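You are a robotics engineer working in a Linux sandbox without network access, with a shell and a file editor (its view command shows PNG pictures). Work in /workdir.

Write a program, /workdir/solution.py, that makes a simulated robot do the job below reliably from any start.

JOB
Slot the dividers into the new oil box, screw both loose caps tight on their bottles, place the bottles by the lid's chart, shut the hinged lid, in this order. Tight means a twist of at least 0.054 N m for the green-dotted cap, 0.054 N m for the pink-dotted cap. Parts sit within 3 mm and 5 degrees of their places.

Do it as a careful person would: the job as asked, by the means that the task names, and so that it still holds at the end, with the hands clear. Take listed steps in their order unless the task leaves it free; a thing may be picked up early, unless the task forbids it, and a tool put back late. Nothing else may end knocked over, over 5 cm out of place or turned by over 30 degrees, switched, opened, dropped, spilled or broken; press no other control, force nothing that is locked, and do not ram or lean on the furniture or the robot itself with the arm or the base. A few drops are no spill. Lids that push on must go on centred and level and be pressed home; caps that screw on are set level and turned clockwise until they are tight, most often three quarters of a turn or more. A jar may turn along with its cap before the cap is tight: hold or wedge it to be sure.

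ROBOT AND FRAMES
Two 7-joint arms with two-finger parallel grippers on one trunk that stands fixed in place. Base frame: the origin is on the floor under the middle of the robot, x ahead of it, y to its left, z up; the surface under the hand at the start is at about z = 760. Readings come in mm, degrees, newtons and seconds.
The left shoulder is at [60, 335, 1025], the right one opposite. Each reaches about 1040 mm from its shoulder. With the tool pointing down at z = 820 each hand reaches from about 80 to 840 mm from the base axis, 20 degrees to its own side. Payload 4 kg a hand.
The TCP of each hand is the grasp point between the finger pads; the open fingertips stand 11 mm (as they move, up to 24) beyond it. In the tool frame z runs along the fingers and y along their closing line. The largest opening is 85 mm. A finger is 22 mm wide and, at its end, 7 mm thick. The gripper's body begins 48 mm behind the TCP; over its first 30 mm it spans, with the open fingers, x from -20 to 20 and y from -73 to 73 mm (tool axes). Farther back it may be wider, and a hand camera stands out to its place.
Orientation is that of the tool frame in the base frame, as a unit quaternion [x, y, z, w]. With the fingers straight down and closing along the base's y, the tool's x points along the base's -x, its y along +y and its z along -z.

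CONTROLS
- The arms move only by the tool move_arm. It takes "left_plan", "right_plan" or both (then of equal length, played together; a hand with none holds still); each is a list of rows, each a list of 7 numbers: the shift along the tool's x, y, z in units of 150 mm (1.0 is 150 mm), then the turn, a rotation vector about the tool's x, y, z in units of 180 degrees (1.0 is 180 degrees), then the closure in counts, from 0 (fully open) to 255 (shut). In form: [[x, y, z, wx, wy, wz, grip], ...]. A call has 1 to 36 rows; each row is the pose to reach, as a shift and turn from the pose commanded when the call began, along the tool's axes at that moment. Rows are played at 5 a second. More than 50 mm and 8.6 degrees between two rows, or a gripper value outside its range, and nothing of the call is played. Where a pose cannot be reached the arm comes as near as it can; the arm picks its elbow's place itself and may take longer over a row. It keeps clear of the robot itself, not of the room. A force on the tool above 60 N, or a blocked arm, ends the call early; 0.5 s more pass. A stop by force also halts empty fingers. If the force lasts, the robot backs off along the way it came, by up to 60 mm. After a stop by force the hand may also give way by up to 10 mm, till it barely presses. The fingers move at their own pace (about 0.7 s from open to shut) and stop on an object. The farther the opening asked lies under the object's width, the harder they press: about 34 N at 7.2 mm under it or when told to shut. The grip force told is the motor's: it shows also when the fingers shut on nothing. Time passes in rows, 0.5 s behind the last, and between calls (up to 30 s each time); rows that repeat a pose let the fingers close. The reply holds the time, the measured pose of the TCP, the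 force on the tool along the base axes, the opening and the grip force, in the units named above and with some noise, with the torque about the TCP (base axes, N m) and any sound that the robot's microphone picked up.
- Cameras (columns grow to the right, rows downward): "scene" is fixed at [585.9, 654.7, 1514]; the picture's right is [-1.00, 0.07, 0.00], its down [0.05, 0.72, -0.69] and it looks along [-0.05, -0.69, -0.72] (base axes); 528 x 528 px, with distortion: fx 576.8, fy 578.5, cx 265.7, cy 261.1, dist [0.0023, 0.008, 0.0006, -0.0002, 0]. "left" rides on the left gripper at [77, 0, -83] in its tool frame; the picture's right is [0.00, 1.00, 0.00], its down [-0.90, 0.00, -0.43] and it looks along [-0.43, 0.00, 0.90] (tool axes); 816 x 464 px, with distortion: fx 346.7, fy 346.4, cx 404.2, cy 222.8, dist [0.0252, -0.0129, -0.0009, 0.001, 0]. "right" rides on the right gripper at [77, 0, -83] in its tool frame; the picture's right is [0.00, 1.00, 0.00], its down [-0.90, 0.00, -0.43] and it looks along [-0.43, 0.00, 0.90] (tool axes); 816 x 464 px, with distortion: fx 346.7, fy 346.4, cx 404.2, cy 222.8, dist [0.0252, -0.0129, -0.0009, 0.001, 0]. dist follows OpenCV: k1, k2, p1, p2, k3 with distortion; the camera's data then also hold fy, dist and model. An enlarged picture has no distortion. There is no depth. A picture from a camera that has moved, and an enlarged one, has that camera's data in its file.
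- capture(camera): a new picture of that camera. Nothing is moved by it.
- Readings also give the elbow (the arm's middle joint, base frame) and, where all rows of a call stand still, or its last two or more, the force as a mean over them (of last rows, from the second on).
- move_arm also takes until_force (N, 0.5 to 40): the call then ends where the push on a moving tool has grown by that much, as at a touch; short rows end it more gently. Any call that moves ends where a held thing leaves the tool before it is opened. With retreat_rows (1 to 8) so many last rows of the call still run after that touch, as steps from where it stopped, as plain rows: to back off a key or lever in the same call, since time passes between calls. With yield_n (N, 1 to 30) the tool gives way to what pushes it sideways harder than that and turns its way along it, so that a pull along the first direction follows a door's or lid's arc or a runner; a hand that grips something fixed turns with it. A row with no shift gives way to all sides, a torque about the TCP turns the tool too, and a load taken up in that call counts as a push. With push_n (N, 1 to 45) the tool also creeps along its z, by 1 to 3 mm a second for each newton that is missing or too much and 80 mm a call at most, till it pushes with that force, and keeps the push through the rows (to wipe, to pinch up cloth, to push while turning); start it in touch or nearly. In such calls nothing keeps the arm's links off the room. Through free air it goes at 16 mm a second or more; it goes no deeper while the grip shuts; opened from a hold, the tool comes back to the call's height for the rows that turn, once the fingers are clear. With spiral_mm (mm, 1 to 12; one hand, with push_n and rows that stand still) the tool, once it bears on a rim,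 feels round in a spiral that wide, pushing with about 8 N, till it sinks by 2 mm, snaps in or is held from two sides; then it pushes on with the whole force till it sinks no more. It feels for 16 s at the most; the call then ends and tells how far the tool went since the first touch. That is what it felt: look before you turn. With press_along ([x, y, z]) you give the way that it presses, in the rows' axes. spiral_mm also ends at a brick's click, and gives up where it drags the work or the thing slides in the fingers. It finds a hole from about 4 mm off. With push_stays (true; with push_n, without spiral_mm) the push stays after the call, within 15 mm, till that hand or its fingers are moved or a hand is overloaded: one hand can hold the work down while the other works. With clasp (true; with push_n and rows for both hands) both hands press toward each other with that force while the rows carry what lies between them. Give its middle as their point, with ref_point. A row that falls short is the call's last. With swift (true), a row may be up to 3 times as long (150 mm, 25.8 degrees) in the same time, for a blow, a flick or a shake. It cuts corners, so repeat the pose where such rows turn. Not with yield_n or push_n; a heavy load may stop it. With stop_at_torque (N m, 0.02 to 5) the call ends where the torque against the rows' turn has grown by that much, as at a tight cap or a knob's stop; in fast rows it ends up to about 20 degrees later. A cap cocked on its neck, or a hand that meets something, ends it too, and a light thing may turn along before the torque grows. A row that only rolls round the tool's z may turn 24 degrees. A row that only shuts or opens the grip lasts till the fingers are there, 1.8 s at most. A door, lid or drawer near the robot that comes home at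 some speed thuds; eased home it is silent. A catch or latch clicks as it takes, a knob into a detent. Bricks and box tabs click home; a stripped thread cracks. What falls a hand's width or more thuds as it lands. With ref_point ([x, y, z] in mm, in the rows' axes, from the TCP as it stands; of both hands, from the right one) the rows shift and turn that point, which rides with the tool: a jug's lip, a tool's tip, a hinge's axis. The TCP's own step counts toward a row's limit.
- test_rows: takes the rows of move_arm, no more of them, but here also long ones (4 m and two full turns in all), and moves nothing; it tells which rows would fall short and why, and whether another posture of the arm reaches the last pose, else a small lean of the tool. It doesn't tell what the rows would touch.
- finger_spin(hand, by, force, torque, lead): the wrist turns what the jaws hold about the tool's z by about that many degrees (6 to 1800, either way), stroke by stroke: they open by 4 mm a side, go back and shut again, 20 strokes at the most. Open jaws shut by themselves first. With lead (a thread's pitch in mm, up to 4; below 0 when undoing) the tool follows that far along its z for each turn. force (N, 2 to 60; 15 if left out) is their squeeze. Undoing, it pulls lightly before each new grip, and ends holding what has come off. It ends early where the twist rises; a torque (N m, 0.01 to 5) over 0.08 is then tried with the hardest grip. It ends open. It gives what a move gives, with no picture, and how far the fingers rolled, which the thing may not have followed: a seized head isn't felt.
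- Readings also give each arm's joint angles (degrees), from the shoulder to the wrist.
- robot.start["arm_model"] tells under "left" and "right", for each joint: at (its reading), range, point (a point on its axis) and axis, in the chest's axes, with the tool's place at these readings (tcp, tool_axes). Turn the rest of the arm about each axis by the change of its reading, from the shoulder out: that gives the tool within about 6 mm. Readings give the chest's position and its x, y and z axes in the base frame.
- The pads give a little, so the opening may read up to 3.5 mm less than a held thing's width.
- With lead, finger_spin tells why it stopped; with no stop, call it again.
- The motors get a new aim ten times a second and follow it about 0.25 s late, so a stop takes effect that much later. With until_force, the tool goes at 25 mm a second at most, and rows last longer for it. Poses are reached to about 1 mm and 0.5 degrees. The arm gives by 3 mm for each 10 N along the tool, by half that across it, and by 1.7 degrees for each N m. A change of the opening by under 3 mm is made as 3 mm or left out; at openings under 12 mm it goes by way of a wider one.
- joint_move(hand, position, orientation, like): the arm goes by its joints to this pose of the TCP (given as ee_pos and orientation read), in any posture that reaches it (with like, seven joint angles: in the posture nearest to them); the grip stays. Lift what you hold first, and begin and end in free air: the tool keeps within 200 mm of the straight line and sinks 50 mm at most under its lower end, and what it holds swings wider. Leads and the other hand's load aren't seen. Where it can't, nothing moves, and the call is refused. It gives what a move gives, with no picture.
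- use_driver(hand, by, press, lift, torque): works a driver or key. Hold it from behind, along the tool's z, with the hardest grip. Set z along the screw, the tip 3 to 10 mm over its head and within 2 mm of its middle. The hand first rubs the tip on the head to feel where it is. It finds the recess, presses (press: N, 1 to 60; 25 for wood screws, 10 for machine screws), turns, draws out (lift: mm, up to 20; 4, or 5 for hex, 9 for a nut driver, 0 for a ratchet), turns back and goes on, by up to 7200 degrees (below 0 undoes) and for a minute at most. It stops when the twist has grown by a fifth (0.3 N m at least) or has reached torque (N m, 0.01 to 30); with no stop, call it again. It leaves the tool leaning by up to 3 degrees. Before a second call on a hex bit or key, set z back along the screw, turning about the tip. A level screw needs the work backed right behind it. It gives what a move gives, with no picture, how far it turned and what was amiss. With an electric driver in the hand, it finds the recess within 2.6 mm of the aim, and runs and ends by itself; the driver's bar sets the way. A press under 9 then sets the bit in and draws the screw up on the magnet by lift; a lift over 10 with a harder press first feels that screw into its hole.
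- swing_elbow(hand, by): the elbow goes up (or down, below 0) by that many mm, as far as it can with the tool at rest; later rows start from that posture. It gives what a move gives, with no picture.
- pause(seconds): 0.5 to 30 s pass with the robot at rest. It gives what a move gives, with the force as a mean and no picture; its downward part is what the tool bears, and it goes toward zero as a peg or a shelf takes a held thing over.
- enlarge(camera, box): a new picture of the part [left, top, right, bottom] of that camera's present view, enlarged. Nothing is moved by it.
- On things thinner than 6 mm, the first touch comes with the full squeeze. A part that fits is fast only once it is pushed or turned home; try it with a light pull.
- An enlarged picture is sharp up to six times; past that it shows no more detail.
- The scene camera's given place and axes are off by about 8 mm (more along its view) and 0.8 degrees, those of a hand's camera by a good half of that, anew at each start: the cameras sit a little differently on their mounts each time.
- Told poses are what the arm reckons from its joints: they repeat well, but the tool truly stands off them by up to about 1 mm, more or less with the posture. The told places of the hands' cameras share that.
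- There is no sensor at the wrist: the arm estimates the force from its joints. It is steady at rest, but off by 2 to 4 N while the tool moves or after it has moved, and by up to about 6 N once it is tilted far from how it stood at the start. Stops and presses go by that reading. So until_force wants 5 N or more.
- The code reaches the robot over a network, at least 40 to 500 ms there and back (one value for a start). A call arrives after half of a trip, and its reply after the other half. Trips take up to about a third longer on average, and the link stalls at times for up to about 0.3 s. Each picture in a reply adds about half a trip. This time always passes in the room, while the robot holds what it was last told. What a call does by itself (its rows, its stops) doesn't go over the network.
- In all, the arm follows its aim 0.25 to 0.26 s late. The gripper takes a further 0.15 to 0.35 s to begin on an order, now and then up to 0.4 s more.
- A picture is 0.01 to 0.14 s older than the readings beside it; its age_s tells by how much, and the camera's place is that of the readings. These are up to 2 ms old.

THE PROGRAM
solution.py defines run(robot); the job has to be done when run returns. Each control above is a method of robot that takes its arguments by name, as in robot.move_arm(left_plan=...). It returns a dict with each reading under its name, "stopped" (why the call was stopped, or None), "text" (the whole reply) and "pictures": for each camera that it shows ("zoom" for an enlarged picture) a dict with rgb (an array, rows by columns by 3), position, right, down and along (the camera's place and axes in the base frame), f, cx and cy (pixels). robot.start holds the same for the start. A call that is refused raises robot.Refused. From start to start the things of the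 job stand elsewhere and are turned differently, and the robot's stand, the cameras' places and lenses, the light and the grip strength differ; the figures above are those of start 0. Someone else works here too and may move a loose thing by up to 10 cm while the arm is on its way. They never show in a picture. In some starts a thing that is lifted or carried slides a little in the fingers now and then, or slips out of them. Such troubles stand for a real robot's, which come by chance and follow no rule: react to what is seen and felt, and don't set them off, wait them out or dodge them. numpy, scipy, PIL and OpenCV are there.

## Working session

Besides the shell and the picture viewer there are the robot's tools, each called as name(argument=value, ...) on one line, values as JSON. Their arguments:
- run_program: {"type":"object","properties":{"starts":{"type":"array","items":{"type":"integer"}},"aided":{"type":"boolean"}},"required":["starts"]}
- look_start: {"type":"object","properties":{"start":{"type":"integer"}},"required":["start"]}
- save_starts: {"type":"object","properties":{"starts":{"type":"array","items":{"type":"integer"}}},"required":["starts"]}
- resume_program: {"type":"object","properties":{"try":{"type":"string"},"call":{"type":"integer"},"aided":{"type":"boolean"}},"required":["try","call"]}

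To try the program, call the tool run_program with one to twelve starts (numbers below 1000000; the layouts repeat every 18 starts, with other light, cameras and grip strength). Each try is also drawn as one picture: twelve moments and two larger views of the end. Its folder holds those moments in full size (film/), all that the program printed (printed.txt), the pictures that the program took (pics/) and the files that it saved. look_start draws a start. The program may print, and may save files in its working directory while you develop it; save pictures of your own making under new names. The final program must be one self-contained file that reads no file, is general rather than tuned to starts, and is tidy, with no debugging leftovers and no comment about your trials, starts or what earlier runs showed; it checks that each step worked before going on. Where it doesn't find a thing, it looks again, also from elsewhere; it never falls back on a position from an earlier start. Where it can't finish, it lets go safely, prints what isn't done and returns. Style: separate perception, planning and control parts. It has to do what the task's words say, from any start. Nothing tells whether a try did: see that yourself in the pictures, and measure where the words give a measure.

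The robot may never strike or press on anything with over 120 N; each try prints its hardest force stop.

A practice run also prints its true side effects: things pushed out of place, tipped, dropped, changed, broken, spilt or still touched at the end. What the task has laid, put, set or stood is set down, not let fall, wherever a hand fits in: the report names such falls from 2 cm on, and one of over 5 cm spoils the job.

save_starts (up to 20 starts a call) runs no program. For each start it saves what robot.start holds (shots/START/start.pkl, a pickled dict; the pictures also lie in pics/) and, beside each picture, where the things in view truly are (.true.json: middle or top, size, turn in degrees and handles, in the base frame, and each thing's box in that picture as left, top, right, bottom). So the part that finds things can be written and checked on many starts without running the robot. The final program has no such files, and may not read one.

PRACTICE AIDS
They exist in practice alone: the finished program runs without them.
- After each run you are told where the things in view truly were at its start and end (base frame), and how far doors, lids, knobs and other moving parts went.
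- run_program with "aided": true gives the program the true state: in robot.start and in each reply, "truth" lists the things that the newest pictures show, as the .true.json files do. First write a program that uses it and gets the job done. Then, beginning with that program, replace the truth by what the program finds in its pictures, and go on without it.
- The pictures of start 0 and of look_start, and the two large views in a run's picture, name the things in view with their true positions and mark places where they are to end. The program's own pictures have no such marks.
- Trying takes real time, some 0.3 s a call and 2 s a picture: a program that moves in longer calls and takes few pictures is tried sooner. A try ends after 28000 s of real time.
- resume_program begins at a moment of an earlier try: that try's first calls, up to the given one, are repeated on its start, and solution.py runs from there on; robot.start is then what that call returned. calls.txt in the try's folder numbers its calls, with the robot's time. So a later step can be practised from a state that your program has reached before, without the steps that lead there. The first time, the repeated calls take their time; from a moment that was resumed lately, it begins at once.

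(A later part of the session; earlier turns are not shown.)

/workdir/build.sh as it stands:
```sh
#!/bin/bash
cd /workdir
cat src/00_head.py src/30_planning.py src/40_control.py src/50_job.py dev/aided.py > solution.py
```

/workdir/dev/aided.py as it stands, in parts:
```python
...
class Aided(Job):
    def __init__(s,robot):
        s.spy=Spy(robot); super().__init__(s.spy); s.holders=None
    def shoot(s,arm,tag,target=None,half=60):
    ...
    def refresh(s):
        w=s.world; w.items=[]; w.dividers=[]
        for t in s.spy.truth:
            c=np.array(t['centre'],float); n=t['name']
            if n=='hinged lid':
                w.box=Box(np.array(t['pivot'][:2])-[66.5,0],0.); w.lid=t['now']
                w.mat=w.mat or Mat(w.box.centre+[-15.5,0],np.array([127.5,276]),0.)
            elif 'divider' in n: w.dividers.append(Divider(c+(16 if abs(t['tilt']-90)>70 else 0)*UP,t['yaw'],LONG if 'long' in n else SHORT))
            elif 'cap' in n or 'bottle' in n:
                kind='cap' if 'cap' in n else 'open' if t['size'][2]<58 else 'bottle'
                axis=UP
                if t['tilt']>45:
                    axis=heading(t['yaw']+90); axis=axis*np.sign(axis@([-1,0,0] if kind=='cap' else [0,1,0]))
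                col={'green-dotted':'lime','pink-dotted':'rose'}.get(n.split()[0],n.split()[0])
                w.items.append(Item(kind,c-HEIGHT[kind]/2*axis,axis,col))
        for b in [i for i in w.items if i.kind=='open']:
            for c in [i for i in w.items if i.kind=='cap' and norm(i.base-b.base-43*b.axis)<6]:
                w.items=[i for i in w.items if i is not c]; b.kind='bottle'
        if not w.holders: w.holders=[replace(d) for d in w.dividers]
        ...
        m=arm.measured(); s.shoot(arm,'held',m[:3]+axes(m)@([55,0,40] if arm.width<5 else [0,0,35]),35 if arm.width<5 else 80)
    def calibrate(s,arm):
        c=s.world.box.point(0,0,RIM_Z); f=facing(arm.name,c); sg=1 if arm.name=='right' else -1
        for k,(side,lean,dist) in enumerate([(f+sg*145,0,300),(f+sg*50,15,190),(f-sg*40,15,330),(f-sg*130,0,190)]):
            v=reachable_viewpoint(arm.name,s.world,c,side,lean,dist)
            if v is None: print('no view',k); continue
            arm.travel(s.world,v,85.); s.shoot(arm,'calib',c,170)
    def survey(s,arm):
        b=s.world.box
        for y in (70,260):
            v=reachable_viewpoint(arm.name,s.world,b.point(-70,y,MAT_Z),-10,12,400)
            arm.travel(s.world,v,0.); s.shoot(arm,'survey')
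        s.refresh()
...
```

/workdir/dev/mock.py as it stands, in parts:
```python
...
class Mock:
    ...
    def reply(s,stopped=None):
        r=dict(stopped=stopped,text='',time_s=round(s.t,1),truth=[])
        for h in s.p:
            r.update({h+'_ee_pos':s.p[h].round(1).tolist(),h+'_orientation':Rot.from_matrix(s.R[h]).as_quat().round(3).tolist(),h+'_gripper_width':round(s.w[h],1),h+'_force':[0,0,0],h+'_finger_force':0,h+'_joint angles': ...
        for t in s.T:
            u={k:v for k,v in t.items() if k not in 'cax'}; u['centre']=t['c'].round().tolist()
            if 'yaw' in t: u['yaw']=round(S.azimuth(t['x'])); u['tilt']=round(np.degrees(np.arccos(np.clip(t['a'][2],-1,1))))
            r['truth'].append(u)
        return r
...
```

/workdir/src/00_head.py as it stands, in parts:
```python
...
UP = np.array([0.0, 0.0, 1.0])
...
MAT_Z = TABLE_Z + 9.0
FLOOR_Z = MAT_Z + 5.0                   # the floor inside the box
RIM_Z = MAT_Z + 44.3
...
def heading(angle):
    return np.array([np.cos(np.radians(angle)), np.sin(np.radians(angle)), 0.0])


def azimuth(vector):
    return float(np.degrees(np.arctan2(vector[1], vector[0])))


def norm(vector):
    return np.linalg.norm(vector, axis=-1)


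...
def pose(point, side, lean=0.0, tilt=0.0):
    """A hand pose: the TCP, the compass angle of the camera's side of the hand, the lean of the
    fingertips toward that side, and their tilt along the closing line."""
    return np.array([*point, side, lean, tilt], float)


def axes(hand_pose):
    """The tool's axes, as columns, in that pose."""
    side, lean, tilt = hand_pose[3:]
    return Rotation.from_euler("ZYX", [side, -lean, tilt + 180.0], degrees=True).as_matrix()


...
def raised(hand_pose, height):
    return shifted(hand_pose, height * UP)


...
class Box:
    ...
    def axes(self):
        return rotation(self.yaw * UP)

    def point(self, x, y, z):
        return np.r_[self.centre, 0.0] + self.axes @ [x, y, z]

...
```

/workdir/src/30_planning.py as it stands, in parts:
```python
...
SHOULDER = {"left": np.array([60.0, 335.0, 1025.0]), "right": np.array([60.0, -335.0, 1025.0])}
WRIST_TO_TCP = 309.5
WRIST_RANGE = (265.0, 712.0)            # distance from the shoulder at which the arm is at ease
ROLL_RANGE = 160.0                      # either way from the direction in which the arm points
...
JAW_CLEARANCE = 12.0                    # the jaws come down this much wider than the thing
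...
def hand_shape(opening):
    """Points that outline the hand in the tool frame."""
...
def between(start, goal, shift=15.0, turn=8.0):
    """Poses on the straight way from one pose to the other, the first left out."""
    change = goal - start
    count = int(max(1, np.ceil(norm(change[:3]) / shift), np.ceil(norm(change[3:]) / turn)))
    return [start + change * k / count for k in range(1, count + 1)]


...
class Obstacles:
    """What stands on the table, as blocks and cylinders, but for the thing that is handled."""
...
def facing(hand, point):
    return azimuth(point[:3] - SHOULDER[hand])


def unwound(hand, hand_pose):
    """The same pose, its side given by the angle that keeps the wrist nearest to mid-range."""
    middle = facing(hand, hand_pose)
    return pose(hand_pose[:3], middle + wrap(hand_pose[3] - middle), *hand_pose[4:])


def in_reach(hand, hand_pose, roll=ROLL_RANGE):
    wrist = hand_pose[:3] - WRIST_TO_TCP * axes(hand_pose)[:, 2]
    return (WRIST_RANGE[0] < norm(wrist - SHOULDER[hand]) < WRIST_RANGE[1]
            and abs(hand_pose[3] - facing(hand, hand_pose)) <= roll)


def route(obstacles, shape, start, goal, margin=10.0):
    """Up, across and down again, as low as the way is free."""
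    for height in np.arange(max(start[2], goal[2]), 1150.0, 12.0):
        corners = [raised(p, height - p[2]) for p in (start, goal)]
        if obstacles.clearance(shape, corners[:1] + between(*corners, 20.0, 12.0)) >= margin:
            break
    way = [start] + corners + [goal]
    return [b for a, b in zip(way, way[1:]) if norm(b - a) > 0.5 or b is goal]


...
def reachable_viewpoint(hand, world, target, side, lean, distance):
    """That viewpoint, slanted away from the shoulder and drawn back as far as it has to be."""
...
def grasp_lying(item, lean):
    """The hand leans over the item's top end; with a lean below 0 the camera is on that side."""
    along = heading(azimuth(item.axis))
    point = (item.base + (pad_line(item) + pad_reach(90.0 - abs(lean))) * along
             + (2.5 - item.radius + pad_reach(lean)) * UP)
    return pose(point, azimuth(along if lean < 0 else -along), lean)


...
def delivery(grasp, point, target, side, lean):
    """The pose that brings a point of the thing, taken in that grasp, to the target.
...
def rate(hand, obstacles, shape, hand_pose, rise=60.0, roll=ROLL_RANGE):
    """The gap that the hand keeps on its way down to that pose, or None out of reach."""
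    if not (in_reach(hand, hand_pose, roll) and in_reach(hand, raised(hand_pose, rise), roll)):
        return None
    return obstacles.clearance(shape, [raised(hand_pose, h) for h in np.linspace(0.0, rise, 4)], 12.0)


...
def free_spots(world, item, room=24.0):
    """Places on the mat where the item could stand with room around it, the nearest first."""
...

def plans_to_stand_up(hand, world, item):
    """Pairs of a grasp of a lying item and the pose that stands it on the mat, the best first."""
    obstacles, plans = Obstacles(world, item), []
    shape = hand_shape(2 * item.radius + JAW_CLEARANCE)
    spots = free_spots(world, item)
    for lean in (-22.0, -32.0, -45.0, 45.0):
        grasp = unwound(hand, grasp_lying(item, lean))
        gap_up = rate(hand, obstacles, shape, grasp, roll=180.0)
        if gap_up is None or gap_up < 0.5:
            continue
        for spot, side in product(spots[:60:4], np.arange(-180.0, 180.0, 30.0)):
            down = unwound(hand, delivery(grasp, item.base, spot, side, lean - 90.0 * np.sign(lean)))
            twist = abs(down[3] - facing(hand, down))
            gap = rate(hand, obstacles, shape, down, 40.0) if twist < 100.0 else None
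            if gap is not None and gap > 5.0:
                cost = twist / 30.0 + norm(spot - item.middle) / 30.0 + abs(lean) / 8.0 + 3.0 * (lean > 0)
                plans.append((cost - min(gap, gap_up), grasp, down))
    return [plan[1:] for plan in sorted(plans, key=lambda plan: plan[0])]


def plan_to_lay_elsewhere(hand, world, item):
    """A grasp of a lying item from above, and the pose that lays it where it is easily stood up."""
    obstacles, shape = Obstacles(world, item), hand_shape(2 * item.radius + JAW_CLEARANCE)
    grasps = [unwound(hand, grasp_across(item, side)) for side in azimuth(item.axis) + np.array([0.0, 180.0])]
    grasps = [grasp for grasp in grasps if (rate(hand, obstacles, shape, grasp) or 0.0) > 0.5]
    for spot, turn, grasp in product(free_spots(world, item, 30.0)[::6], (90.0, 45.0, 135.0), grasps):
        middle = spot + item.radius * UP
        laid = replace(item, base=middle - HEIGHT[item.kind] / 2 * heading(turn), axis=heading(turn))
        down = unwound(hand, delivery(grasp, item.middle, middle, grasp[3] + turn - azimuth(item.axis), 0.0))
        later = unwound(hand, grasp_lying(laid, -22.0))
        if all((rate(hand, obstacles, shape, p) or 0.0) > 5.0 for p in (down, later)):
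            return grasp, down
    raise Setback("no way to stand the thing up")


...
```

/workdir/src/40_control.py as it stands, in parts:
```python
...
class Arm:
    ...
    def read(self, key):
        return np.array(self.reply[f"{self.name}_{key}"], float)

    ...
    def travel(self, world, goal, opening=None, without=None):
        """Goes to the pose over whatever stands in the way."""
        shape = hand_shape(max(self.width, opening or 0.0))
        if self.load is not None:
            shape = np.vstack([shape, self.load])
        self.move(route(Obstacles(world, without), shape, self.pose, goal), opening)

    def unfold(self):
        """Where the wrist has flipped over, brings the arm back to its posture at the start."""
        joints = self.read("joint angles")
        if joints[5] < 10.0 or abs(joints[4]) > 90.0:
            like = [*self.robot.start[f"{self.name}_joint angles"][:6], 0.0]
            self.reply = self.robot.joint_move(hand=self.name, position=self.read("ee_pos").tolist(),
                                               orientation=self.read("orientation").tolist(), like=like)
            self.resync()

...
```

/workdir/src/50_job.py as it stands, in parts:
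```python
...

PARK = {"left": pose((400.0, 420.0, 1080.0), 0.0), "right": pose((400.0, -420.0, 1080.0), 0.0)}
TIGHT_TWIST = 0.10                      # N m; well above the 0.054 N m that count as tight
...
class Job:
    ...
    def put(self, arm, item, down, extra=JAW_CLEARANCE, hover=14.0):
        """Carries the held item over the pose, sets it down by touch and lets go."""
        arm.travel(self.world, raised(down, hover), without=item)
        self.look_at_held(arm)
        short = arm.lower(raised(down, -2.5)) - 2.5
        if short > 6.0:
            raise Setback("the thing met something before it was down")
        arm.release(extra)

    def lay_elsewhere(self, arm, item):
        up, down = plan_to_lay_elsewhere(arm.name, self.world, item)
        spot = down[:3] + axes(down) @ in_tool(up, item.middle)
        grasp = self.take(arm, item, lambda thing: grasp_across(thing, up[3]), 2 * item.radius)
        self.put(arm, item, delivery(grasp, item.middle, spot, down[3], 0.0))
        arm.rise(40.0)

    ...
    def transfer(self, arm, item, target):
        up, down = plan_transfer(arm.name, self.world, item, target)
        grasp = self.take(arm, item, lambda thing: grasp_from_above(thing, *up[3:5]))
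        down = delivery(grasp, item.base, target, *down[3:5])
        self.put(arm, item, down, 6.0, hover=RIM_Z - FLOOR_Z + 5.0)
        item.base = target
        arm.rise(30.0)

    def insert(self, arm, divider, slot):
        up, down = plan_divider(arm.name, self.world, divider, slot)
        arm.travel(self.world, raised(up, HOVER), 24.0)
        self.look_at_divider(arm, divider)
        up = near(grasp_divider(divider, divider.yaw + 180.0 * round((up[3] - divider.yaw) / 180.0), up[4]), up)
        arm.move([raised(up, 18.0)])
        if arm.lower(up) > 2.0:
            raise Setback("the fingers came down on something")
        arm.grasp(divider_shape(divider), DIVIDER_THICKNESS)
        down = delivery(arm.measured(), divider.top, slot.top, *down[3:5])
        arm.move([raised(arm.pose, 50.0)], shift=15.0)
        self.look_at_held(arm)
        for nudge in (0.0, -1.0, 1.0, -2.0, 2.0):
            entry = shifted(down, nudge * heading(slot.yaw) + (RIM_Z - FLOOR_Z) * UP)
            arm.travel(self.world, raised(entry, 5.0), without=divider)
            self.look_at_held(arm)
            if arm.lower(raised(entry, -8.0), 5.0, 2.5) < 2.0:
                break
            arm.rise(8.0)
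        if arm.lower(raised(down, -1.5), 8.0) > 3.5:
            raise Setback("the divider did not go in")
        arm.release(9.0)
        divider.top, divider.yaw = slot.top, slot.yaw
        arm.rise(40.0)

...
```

View /workdir/tmp/a.png

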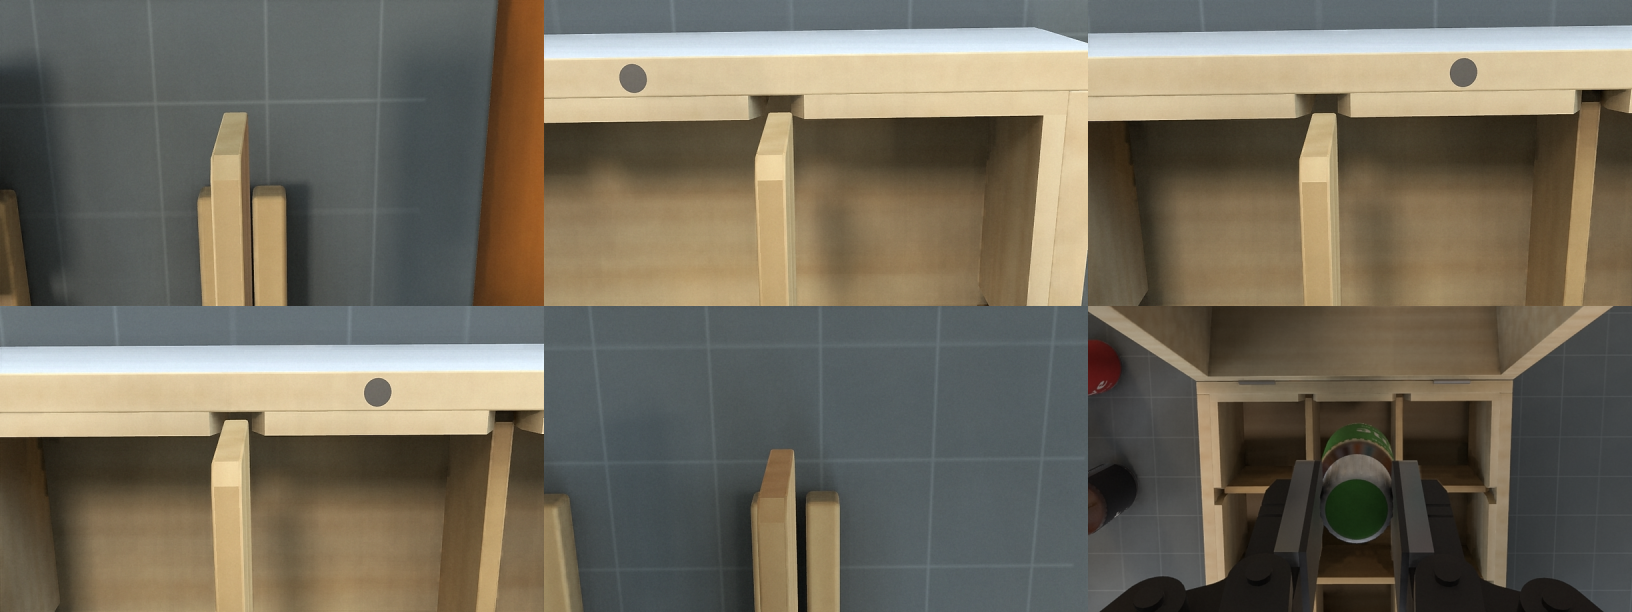

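```bash
cd /workdir; python3 - <<'E'
p='src/30_planning.py'; s=open(p).read()
old=s[s.index("def in_reach("):s.index("def route(")]
s=s.replace(old,'''def wrist_and_elbow(hand, hand_pose):
    """Where they are, from the shoulder, when the elbow is as high as it can be."""
    wrist = hand_pose[:3] - WRIST_TO_TCP * axes(hand_pose)[:, 2] - SHOULDER[hand]
    span = norm(wrist)
    rise = (np.arcsin(wrist[2] / span)
            + np.arccos(np.clip((UPPER_ARM ** 2 + span ** 2 - FOREARM ** 2) / (2 * UPPER_ARM * span), -1.0, 1.0)))
    return wrist, UPPER_ARM * (np.cos(rise) * heading(azimuth(wrist)) + np.sin(rise) * UP)


def in_reach(hand, hand_pose, roll=ROLL_RANGE, bend=12.0):
    """Whether the arm takes that pose well away from its limits and from straight joints."""
    wrist, elbow = wrist_and_elbow(hand, hand_pose)
    forearm, tool, outward = (wrist - elbow) / FOREARM, axes(hand_pose)[:, 2], heading(azimuth(wrist))
    inward = forearm[2] * outward - (forearm @ outward) * UP
    bent = np.arccos(np.clip(forearm @ tool, -1.0, 1.0))
    return bool(WRIST_RANGE[0] < norm(wrist) < WRIST_RANGE[1] and elbow @ outward > 80.0
                and bend < np.degrees(bent) < 113.0 and tool @ inward > -0.5 * np.sin(bent)
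                and abs(hand_pose[3] - facing(hand, hand_pose)) <= roll)


''')
s=s.replace("WRIST_TO_TCP = 309.5\n","UPPER_ARM, FOREARM, WRIST_TO_TCP = 421.0, 314.4, 309.5\n")
old=s[s.index("def plans_to_stand_up("):s.index("def plan_to_lay_elsewhere(")]
s=s.replace(old,'''def plans_to_stand_up(hand, world, item):
    """Pairs of a grasp of a lying item and the pose that stands it on the mat, the best first."""
    obstacles, plans = Obstacles(world, item), []
    shape = hand_shape(2 * item.radius + JAW_CLEARANCE)
    spots = free_spots(world, item)
    for lean in (-22.0, -32.0, 45.0):
        grasp = unwound(hand, grasp_lying(item, lean))
        gap_up = rate(hand, obstacles, shape, grasp)
        if gap_up is None or gap_up < 0.5:
            continue
        for spot, side in product(spots[:80:5], np.arange(-180.0, 180.0, 20.0)):
            down = unwound(hand, delivery(grasp, item.base, spot, side, lean - 90.0 * np.sign(lean)))
            way = between(raised(grasp, 50.0), raised(down, 30.0), 100.0, 15.0)
            if all(in_reach(hand, p, 125.0, 25.0) for p in way[::-1]):
                gap = rate(hand, obstacles, shape, down, 40.0) or 0.0
                if gap > 5.0:
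                    cost = abs(down[3] - grasp[3]) / 60.0 + norm(spot - item.middle) / 30.0 + abs(lean) / 8.0
                    plans.append((cost - min(gap, gap_up), grasp, down))
    return [plan[1:] for plan in sorted(plans, key=lambda plan: plan[0])]


''')
s=s.replace('''        later = unwound(hand, grasp_lying(laid, -22.0))
        if all((rate(hand, obstacles, shape, p) or 0.0) > 5.0 for p in (down, later)):
            return grasp, down
''','''        later = unwound(hand, grasp_lying(laid, -22.0))
        if (all((rate(hand, obstacles, shape, p) or 0.0) > 5.0 for p in (down, later))
                and plans_to_stand_up(hand, replace(world, items=[laid if i is item else i for i in world.items]), laid)):
            return grasp, down
''').replace("(90.0, 45.0, 135.0), grasps","(90.0, -90.0, 45.0), grasps")
open(p,'w').write(s)

p='src/40_control.py'; s=open(p).read()
s=s.replace('''        shape = hand_shape(max(self.width, opening or 0.0))
''','''        self.raise_elbow()
        shape = hand_shape(max(self.width, opening or 0.0))
''')
s=s.replace('''    def unfold(self):''','''    def raise_elbow(self):
        """Turning the wrist lets the elbow drift down and out; this brings it back up."""
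        sunk = SHOULDER[self.name][2] + wrist_and_elbow(self.name, self.pose)[1][2] - self.read("elbow")[2]
        if sunk > 25.0:
            self.reply = self.robot.swing_elbow(hand=self.name, by=float(sunk))

    def unfold(self):''')
open(p,'w').write(s)
p='src/50_job.py'; s=open(p).read()
s=s.replace("pose((400.0, 420.0, 1080.0), 0.0)","pose((500.0, 460.0, 1050.0), 0.0)").replace("pose((400.0, -420.0, 1080.0), 0.0)","pose((500.0, -460.0, 1050.0), 0.0)")
s=s.replace("raised(entry, 5.0)","raised(entry, 10.0)").replace("arm.rise(8.0)","arm.rise(12.0)").replace("8.0) > 3.5:","8.0) > 9.0:").replace("if short > 6.0:","if short > 9.0:").replace("hover=RIM_Z - FLOOR_Z + 5.0","hover=RIM_Z - FLOOR_Z + 10.0")
open(p,'w').write(s)
p='dev/aided.py'; s=open(p).read()
s=s.replace('''axis=heading(t['yaw']+90); axis=axis*np.sign(axis@([-1,0,0] if kind=='cap' else [0,1,0]))
''','''axis=heading(t['yaw']+90); axis=axis*np.sign(axis@s.hint.get(n,[-1,0,0] if kind=='cap' else [0,1,0]))
''').replace("s.holders=None","s.hint={}")
s=s.replace('''    def calibrate(s,arm):''','''    def lay_elsewhere(s,arm,item):
        up,down=plan_to_lay_elsewhere(arm.name,s.world,item); a=axes(down)@axes(up).T@item.axis
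        super().lay_elsewhere(arm,item); s.hint[({'lime':'green','rose':'pink'}[item.colour]+'-dotted cap') if item.kind=='cap' else item.colour+' oil bottle']=a
    def calibrate(s,arm):''')
s=s.replace("v=reachable_viewpoint(arm.name,s.world,b.point(-70,y,MAT_Z),-10,12,400)","v=reachable_viewpoint(arm.name,s.world,b.point(-50,y,MAT_Z),-10,0,380)")
open(p,'w').write(s)
p='dev/mock.py'; s=open(p).read()
s=s.replace("h+'_finger_force':0,","h+'_finger_force':0,h+'_elbow':[0,0,2000],")
open(p,'w').write(s)
E
./build.sh; (python3 dev/mock.py 0 1 2 3 4 5 6 7 8 > tmp/m1.txt 2>&1 &  python3 dev/mock.py 9 10 11 12 13 14 15 16 17 > tmp/m2.txt 2>&1; wait); cat tmp/m1.txt tmp/m2.txt | cut -c1-200; grep -c "== stand" tmp/mock?.txt tmp/mock??.txt | tr '\n' ' ' | sed 's/tmp.mock//g'
```

```text
0 cpu 3 calls 76 ['!! SETBACK no way to stand the thing up', '!! SETBACK no way to stand the thing up', '!! SETBACK no way to stand the thing up', '!! SETBACK no way to stand the thing up', '!! SETBAC
1 cpu 14 calls 261 ['END t 572.6 fails 0']
2 cpu 13 calls 251 ['END t 561.0 fails 0']
3 cpu 13 calls 251 ['END t 555.8 fails 0']
4 cpu 15 calls 259 ['END t 570.2 fails 0']
5 cpu 16 calls 283 ['END t 622.2 fails 0']
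6 cpu 13 calls 249 ['END t 550.6 fails 0']
7 cpu 12 calls 249 ['END t 551.8 fails 0']
8 cpu 19 calls 271 ['END t 594.4 fails 0']
9 cpu 26 calls 293 ['END t 647.4 fails 0']
10 cpu 12 calls 251 ['END t 553.6 fails 0']
11 cpu 13 calls 251 ['END t 554.2 fails 0']
12 cpu 10 calls 250 ['END t 545.4 fails 0']
13 cpu 11 calls 252 ['END t 556.6 fails 0']
14 cpu 13 calls 261 ['END t 576.4 fails 0']
15 cpu 17 calls 274 ['END t 602.4 fails 0']
16 cpu 12 calls 250 ['END t 550.2 fails 0']
17 cpu 13 calls 272 ['END t 596.2 fails 0']
0.txt:7 1.txt:1 2.txt:0 3.txt:0 4.txt:1 5.txt:3 6.txt:0 7.txt:0 8.txt:2 9.txt:4 10.txt:0 11.txt:0 12.txt:0 13.txt:0 14.txt:1 15.txt:2 16.txt:0 17.txt:2 
```

```bash
cd /workdir; python3 - <<'E'
import pickle,cv2,numpy as np
def get(r,tag,k=0):
    s=pickle.load(open(f'/workdir/runs/{r}/shots.pkl','rb')); x=[x for x in s if x['tag'].startswith(tag)][k]
    return x
xs=[get('015_start0','survey',0),get('015_start0','survey',1),get('015_start113','survey',1),get('015_start9','overview')]
im=[cv2.imdecode(x['pic']['rgb'],1)[:,:,::-1] for x in xs]
cv2.imwrite('/workdir/tmp/a.png',np.vstack([np.hstack(im[:2]),np.hstack(im[2:])]))
x=get('015_start0','close'); print({k:v for k,v in x['pic'].items() if k!='rgb'},x['pose'])
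x=get('015_start0','survey'); print({k:v for k,v in x['pic'].items() if k!='rgb'},x['pose'])
E
```

```text
{'position': array([317.3, 145.7, 883.3]), 'right': array([1.212e-01, 9.926e-01, 4.000e-04]), 'down': array([ 0.6728, -0.0824,  0.7353]), 'along': array([ 0.7298, -0.0888, -0.6778]), 'f': 920.8, 'cx': 410.3, 'cy': 253.9, 'age_s': 0.03} [ 4.19400000e+02  1.31600000e+02  8.33300000e+02 -1.86997061e+02
 -2.18347077e+01  5.18550013e-02]
{'position': array([ 610.2,   36. , 1158.6]), 'right': array([-0.1744, -0.9847,  0.0029]), 'down': array([-0.9574,  0.1702,  0.2331]), 'along': array([-0.2299,  0.038 , -0.9724]), 'f': 346.7, 'cx': 404.2, 'cy': 222.8, 'fy': 346.4, 'dist': array([ 0.0252, -0.0129, -0.0009,  0.001 ,  0.    ]), 'model': 'radial', 'age_s': 0.03} [ 5.53300000e+02  4.42000000e+01  1.05990000e+03 -1.01274991e+01
  1.19996418e+01 -2.04742303e-01]
```

View /workdir/tmp/a.png

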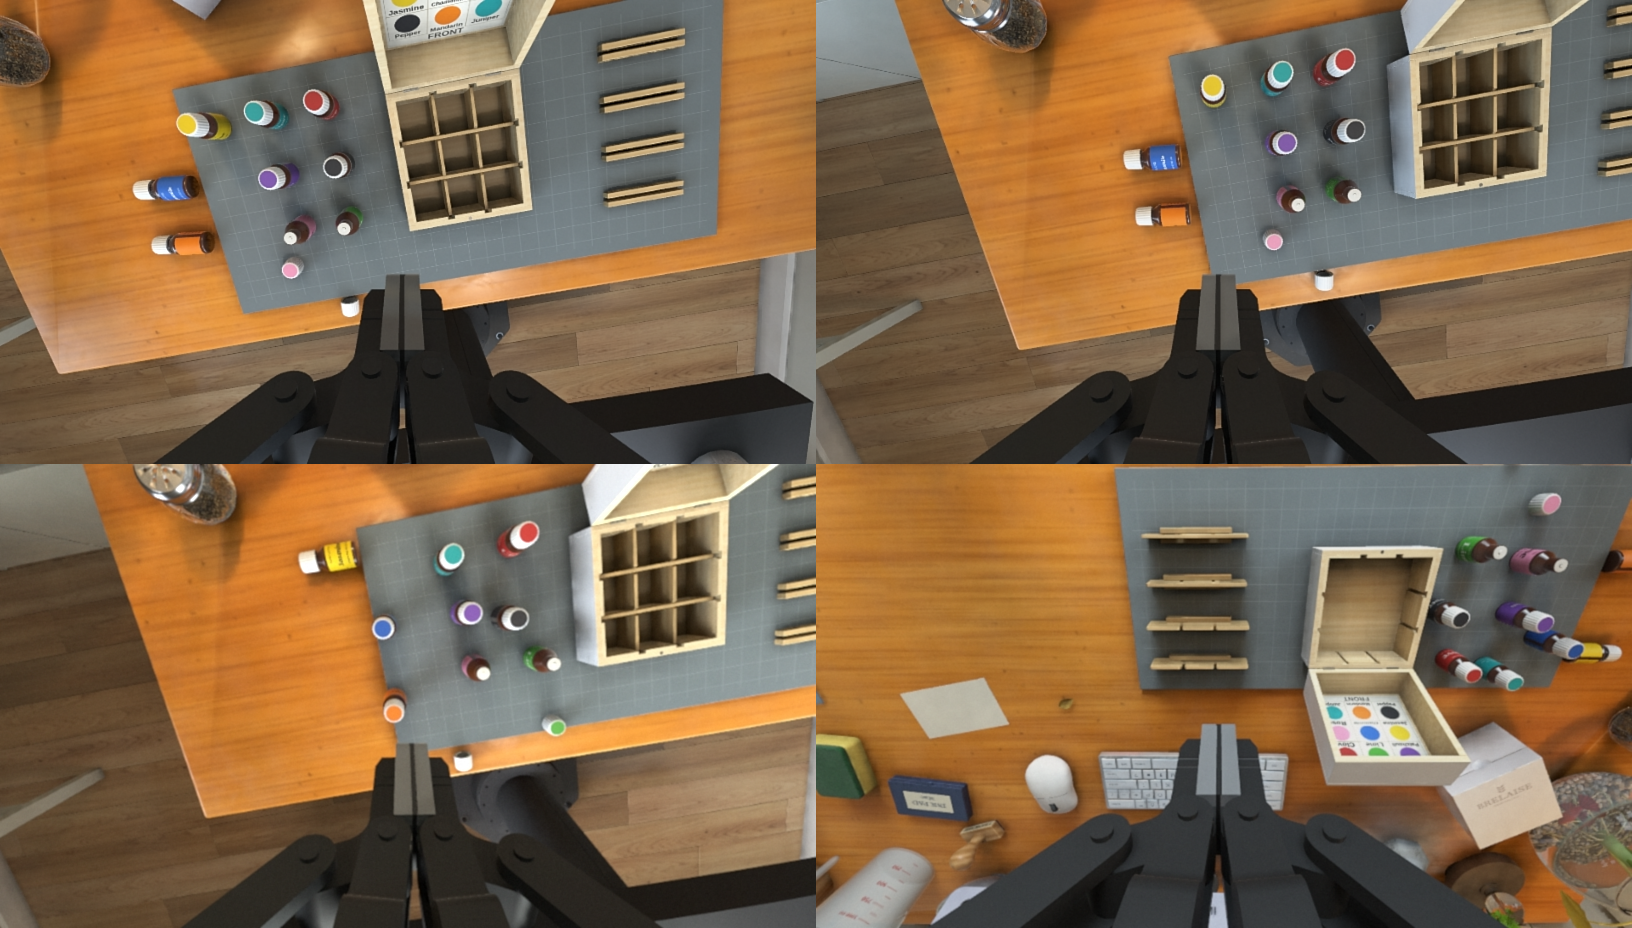

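```bash
cd /workdir; cat > dev/data.py <<'E'
import pickle,cv2,numpy as np,glob,os
def shots(r):
    s=pickle.load(open(f'/workdir/runs/{r}/shots.pkl','rb'))
    for x in s:
        x['pic']=dict(x['pic']); x['pic']['rgb']=cv2.imdecode(x['pic']['rgb'],1)
    return s
def runs(*pre): return [p.split('/')[-2] for p in sorted(glob.glob('/workdir/runs/*/shots.pkl')) if not pre or p.split('/')[-2][:3] in pre]
def sheet(ims,cols,w,out='/workdir/tmp/a.png'):
    h=int(w*ims[0].shape[0]/ims[0].shape[1]); ims=[cv2.resize(np.ascontiguousarray(i).astype(np.uint8),(w,h),interpolation=cv2.INTER_AREA) for i in ims]
    while len(ims)%cols: ims.append(np.zeros_like(ims[0]))
    cv2.imwrite(out,np.vstack([np.hstack(ims[k:k+cols]) for k in range(0,len(ims),cols)])[:,:,::-1])
E
python3 - <<'E'
import sys; sys.path.insert(0,'/workdir/dev')
from data import *
a=shots('015_start0'); b=shots('015_start9'); c=shots('015_start113')
g=lambda s,t,k=0:[x for x in s if x['tag'].startswith(t)][k]['pic']['rgb']
sheet([g(a,'close cap'),g(b,'close cap',0),g(b,'close cap',1),g(a,'close open'),g(a,'close bottle chamo'),g(c,'close bottle jasm'),g(c,'close bottle pepper'),g(a,'chart'),g(b,'shut')],3,544)
E
```

```text
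(no output)
```

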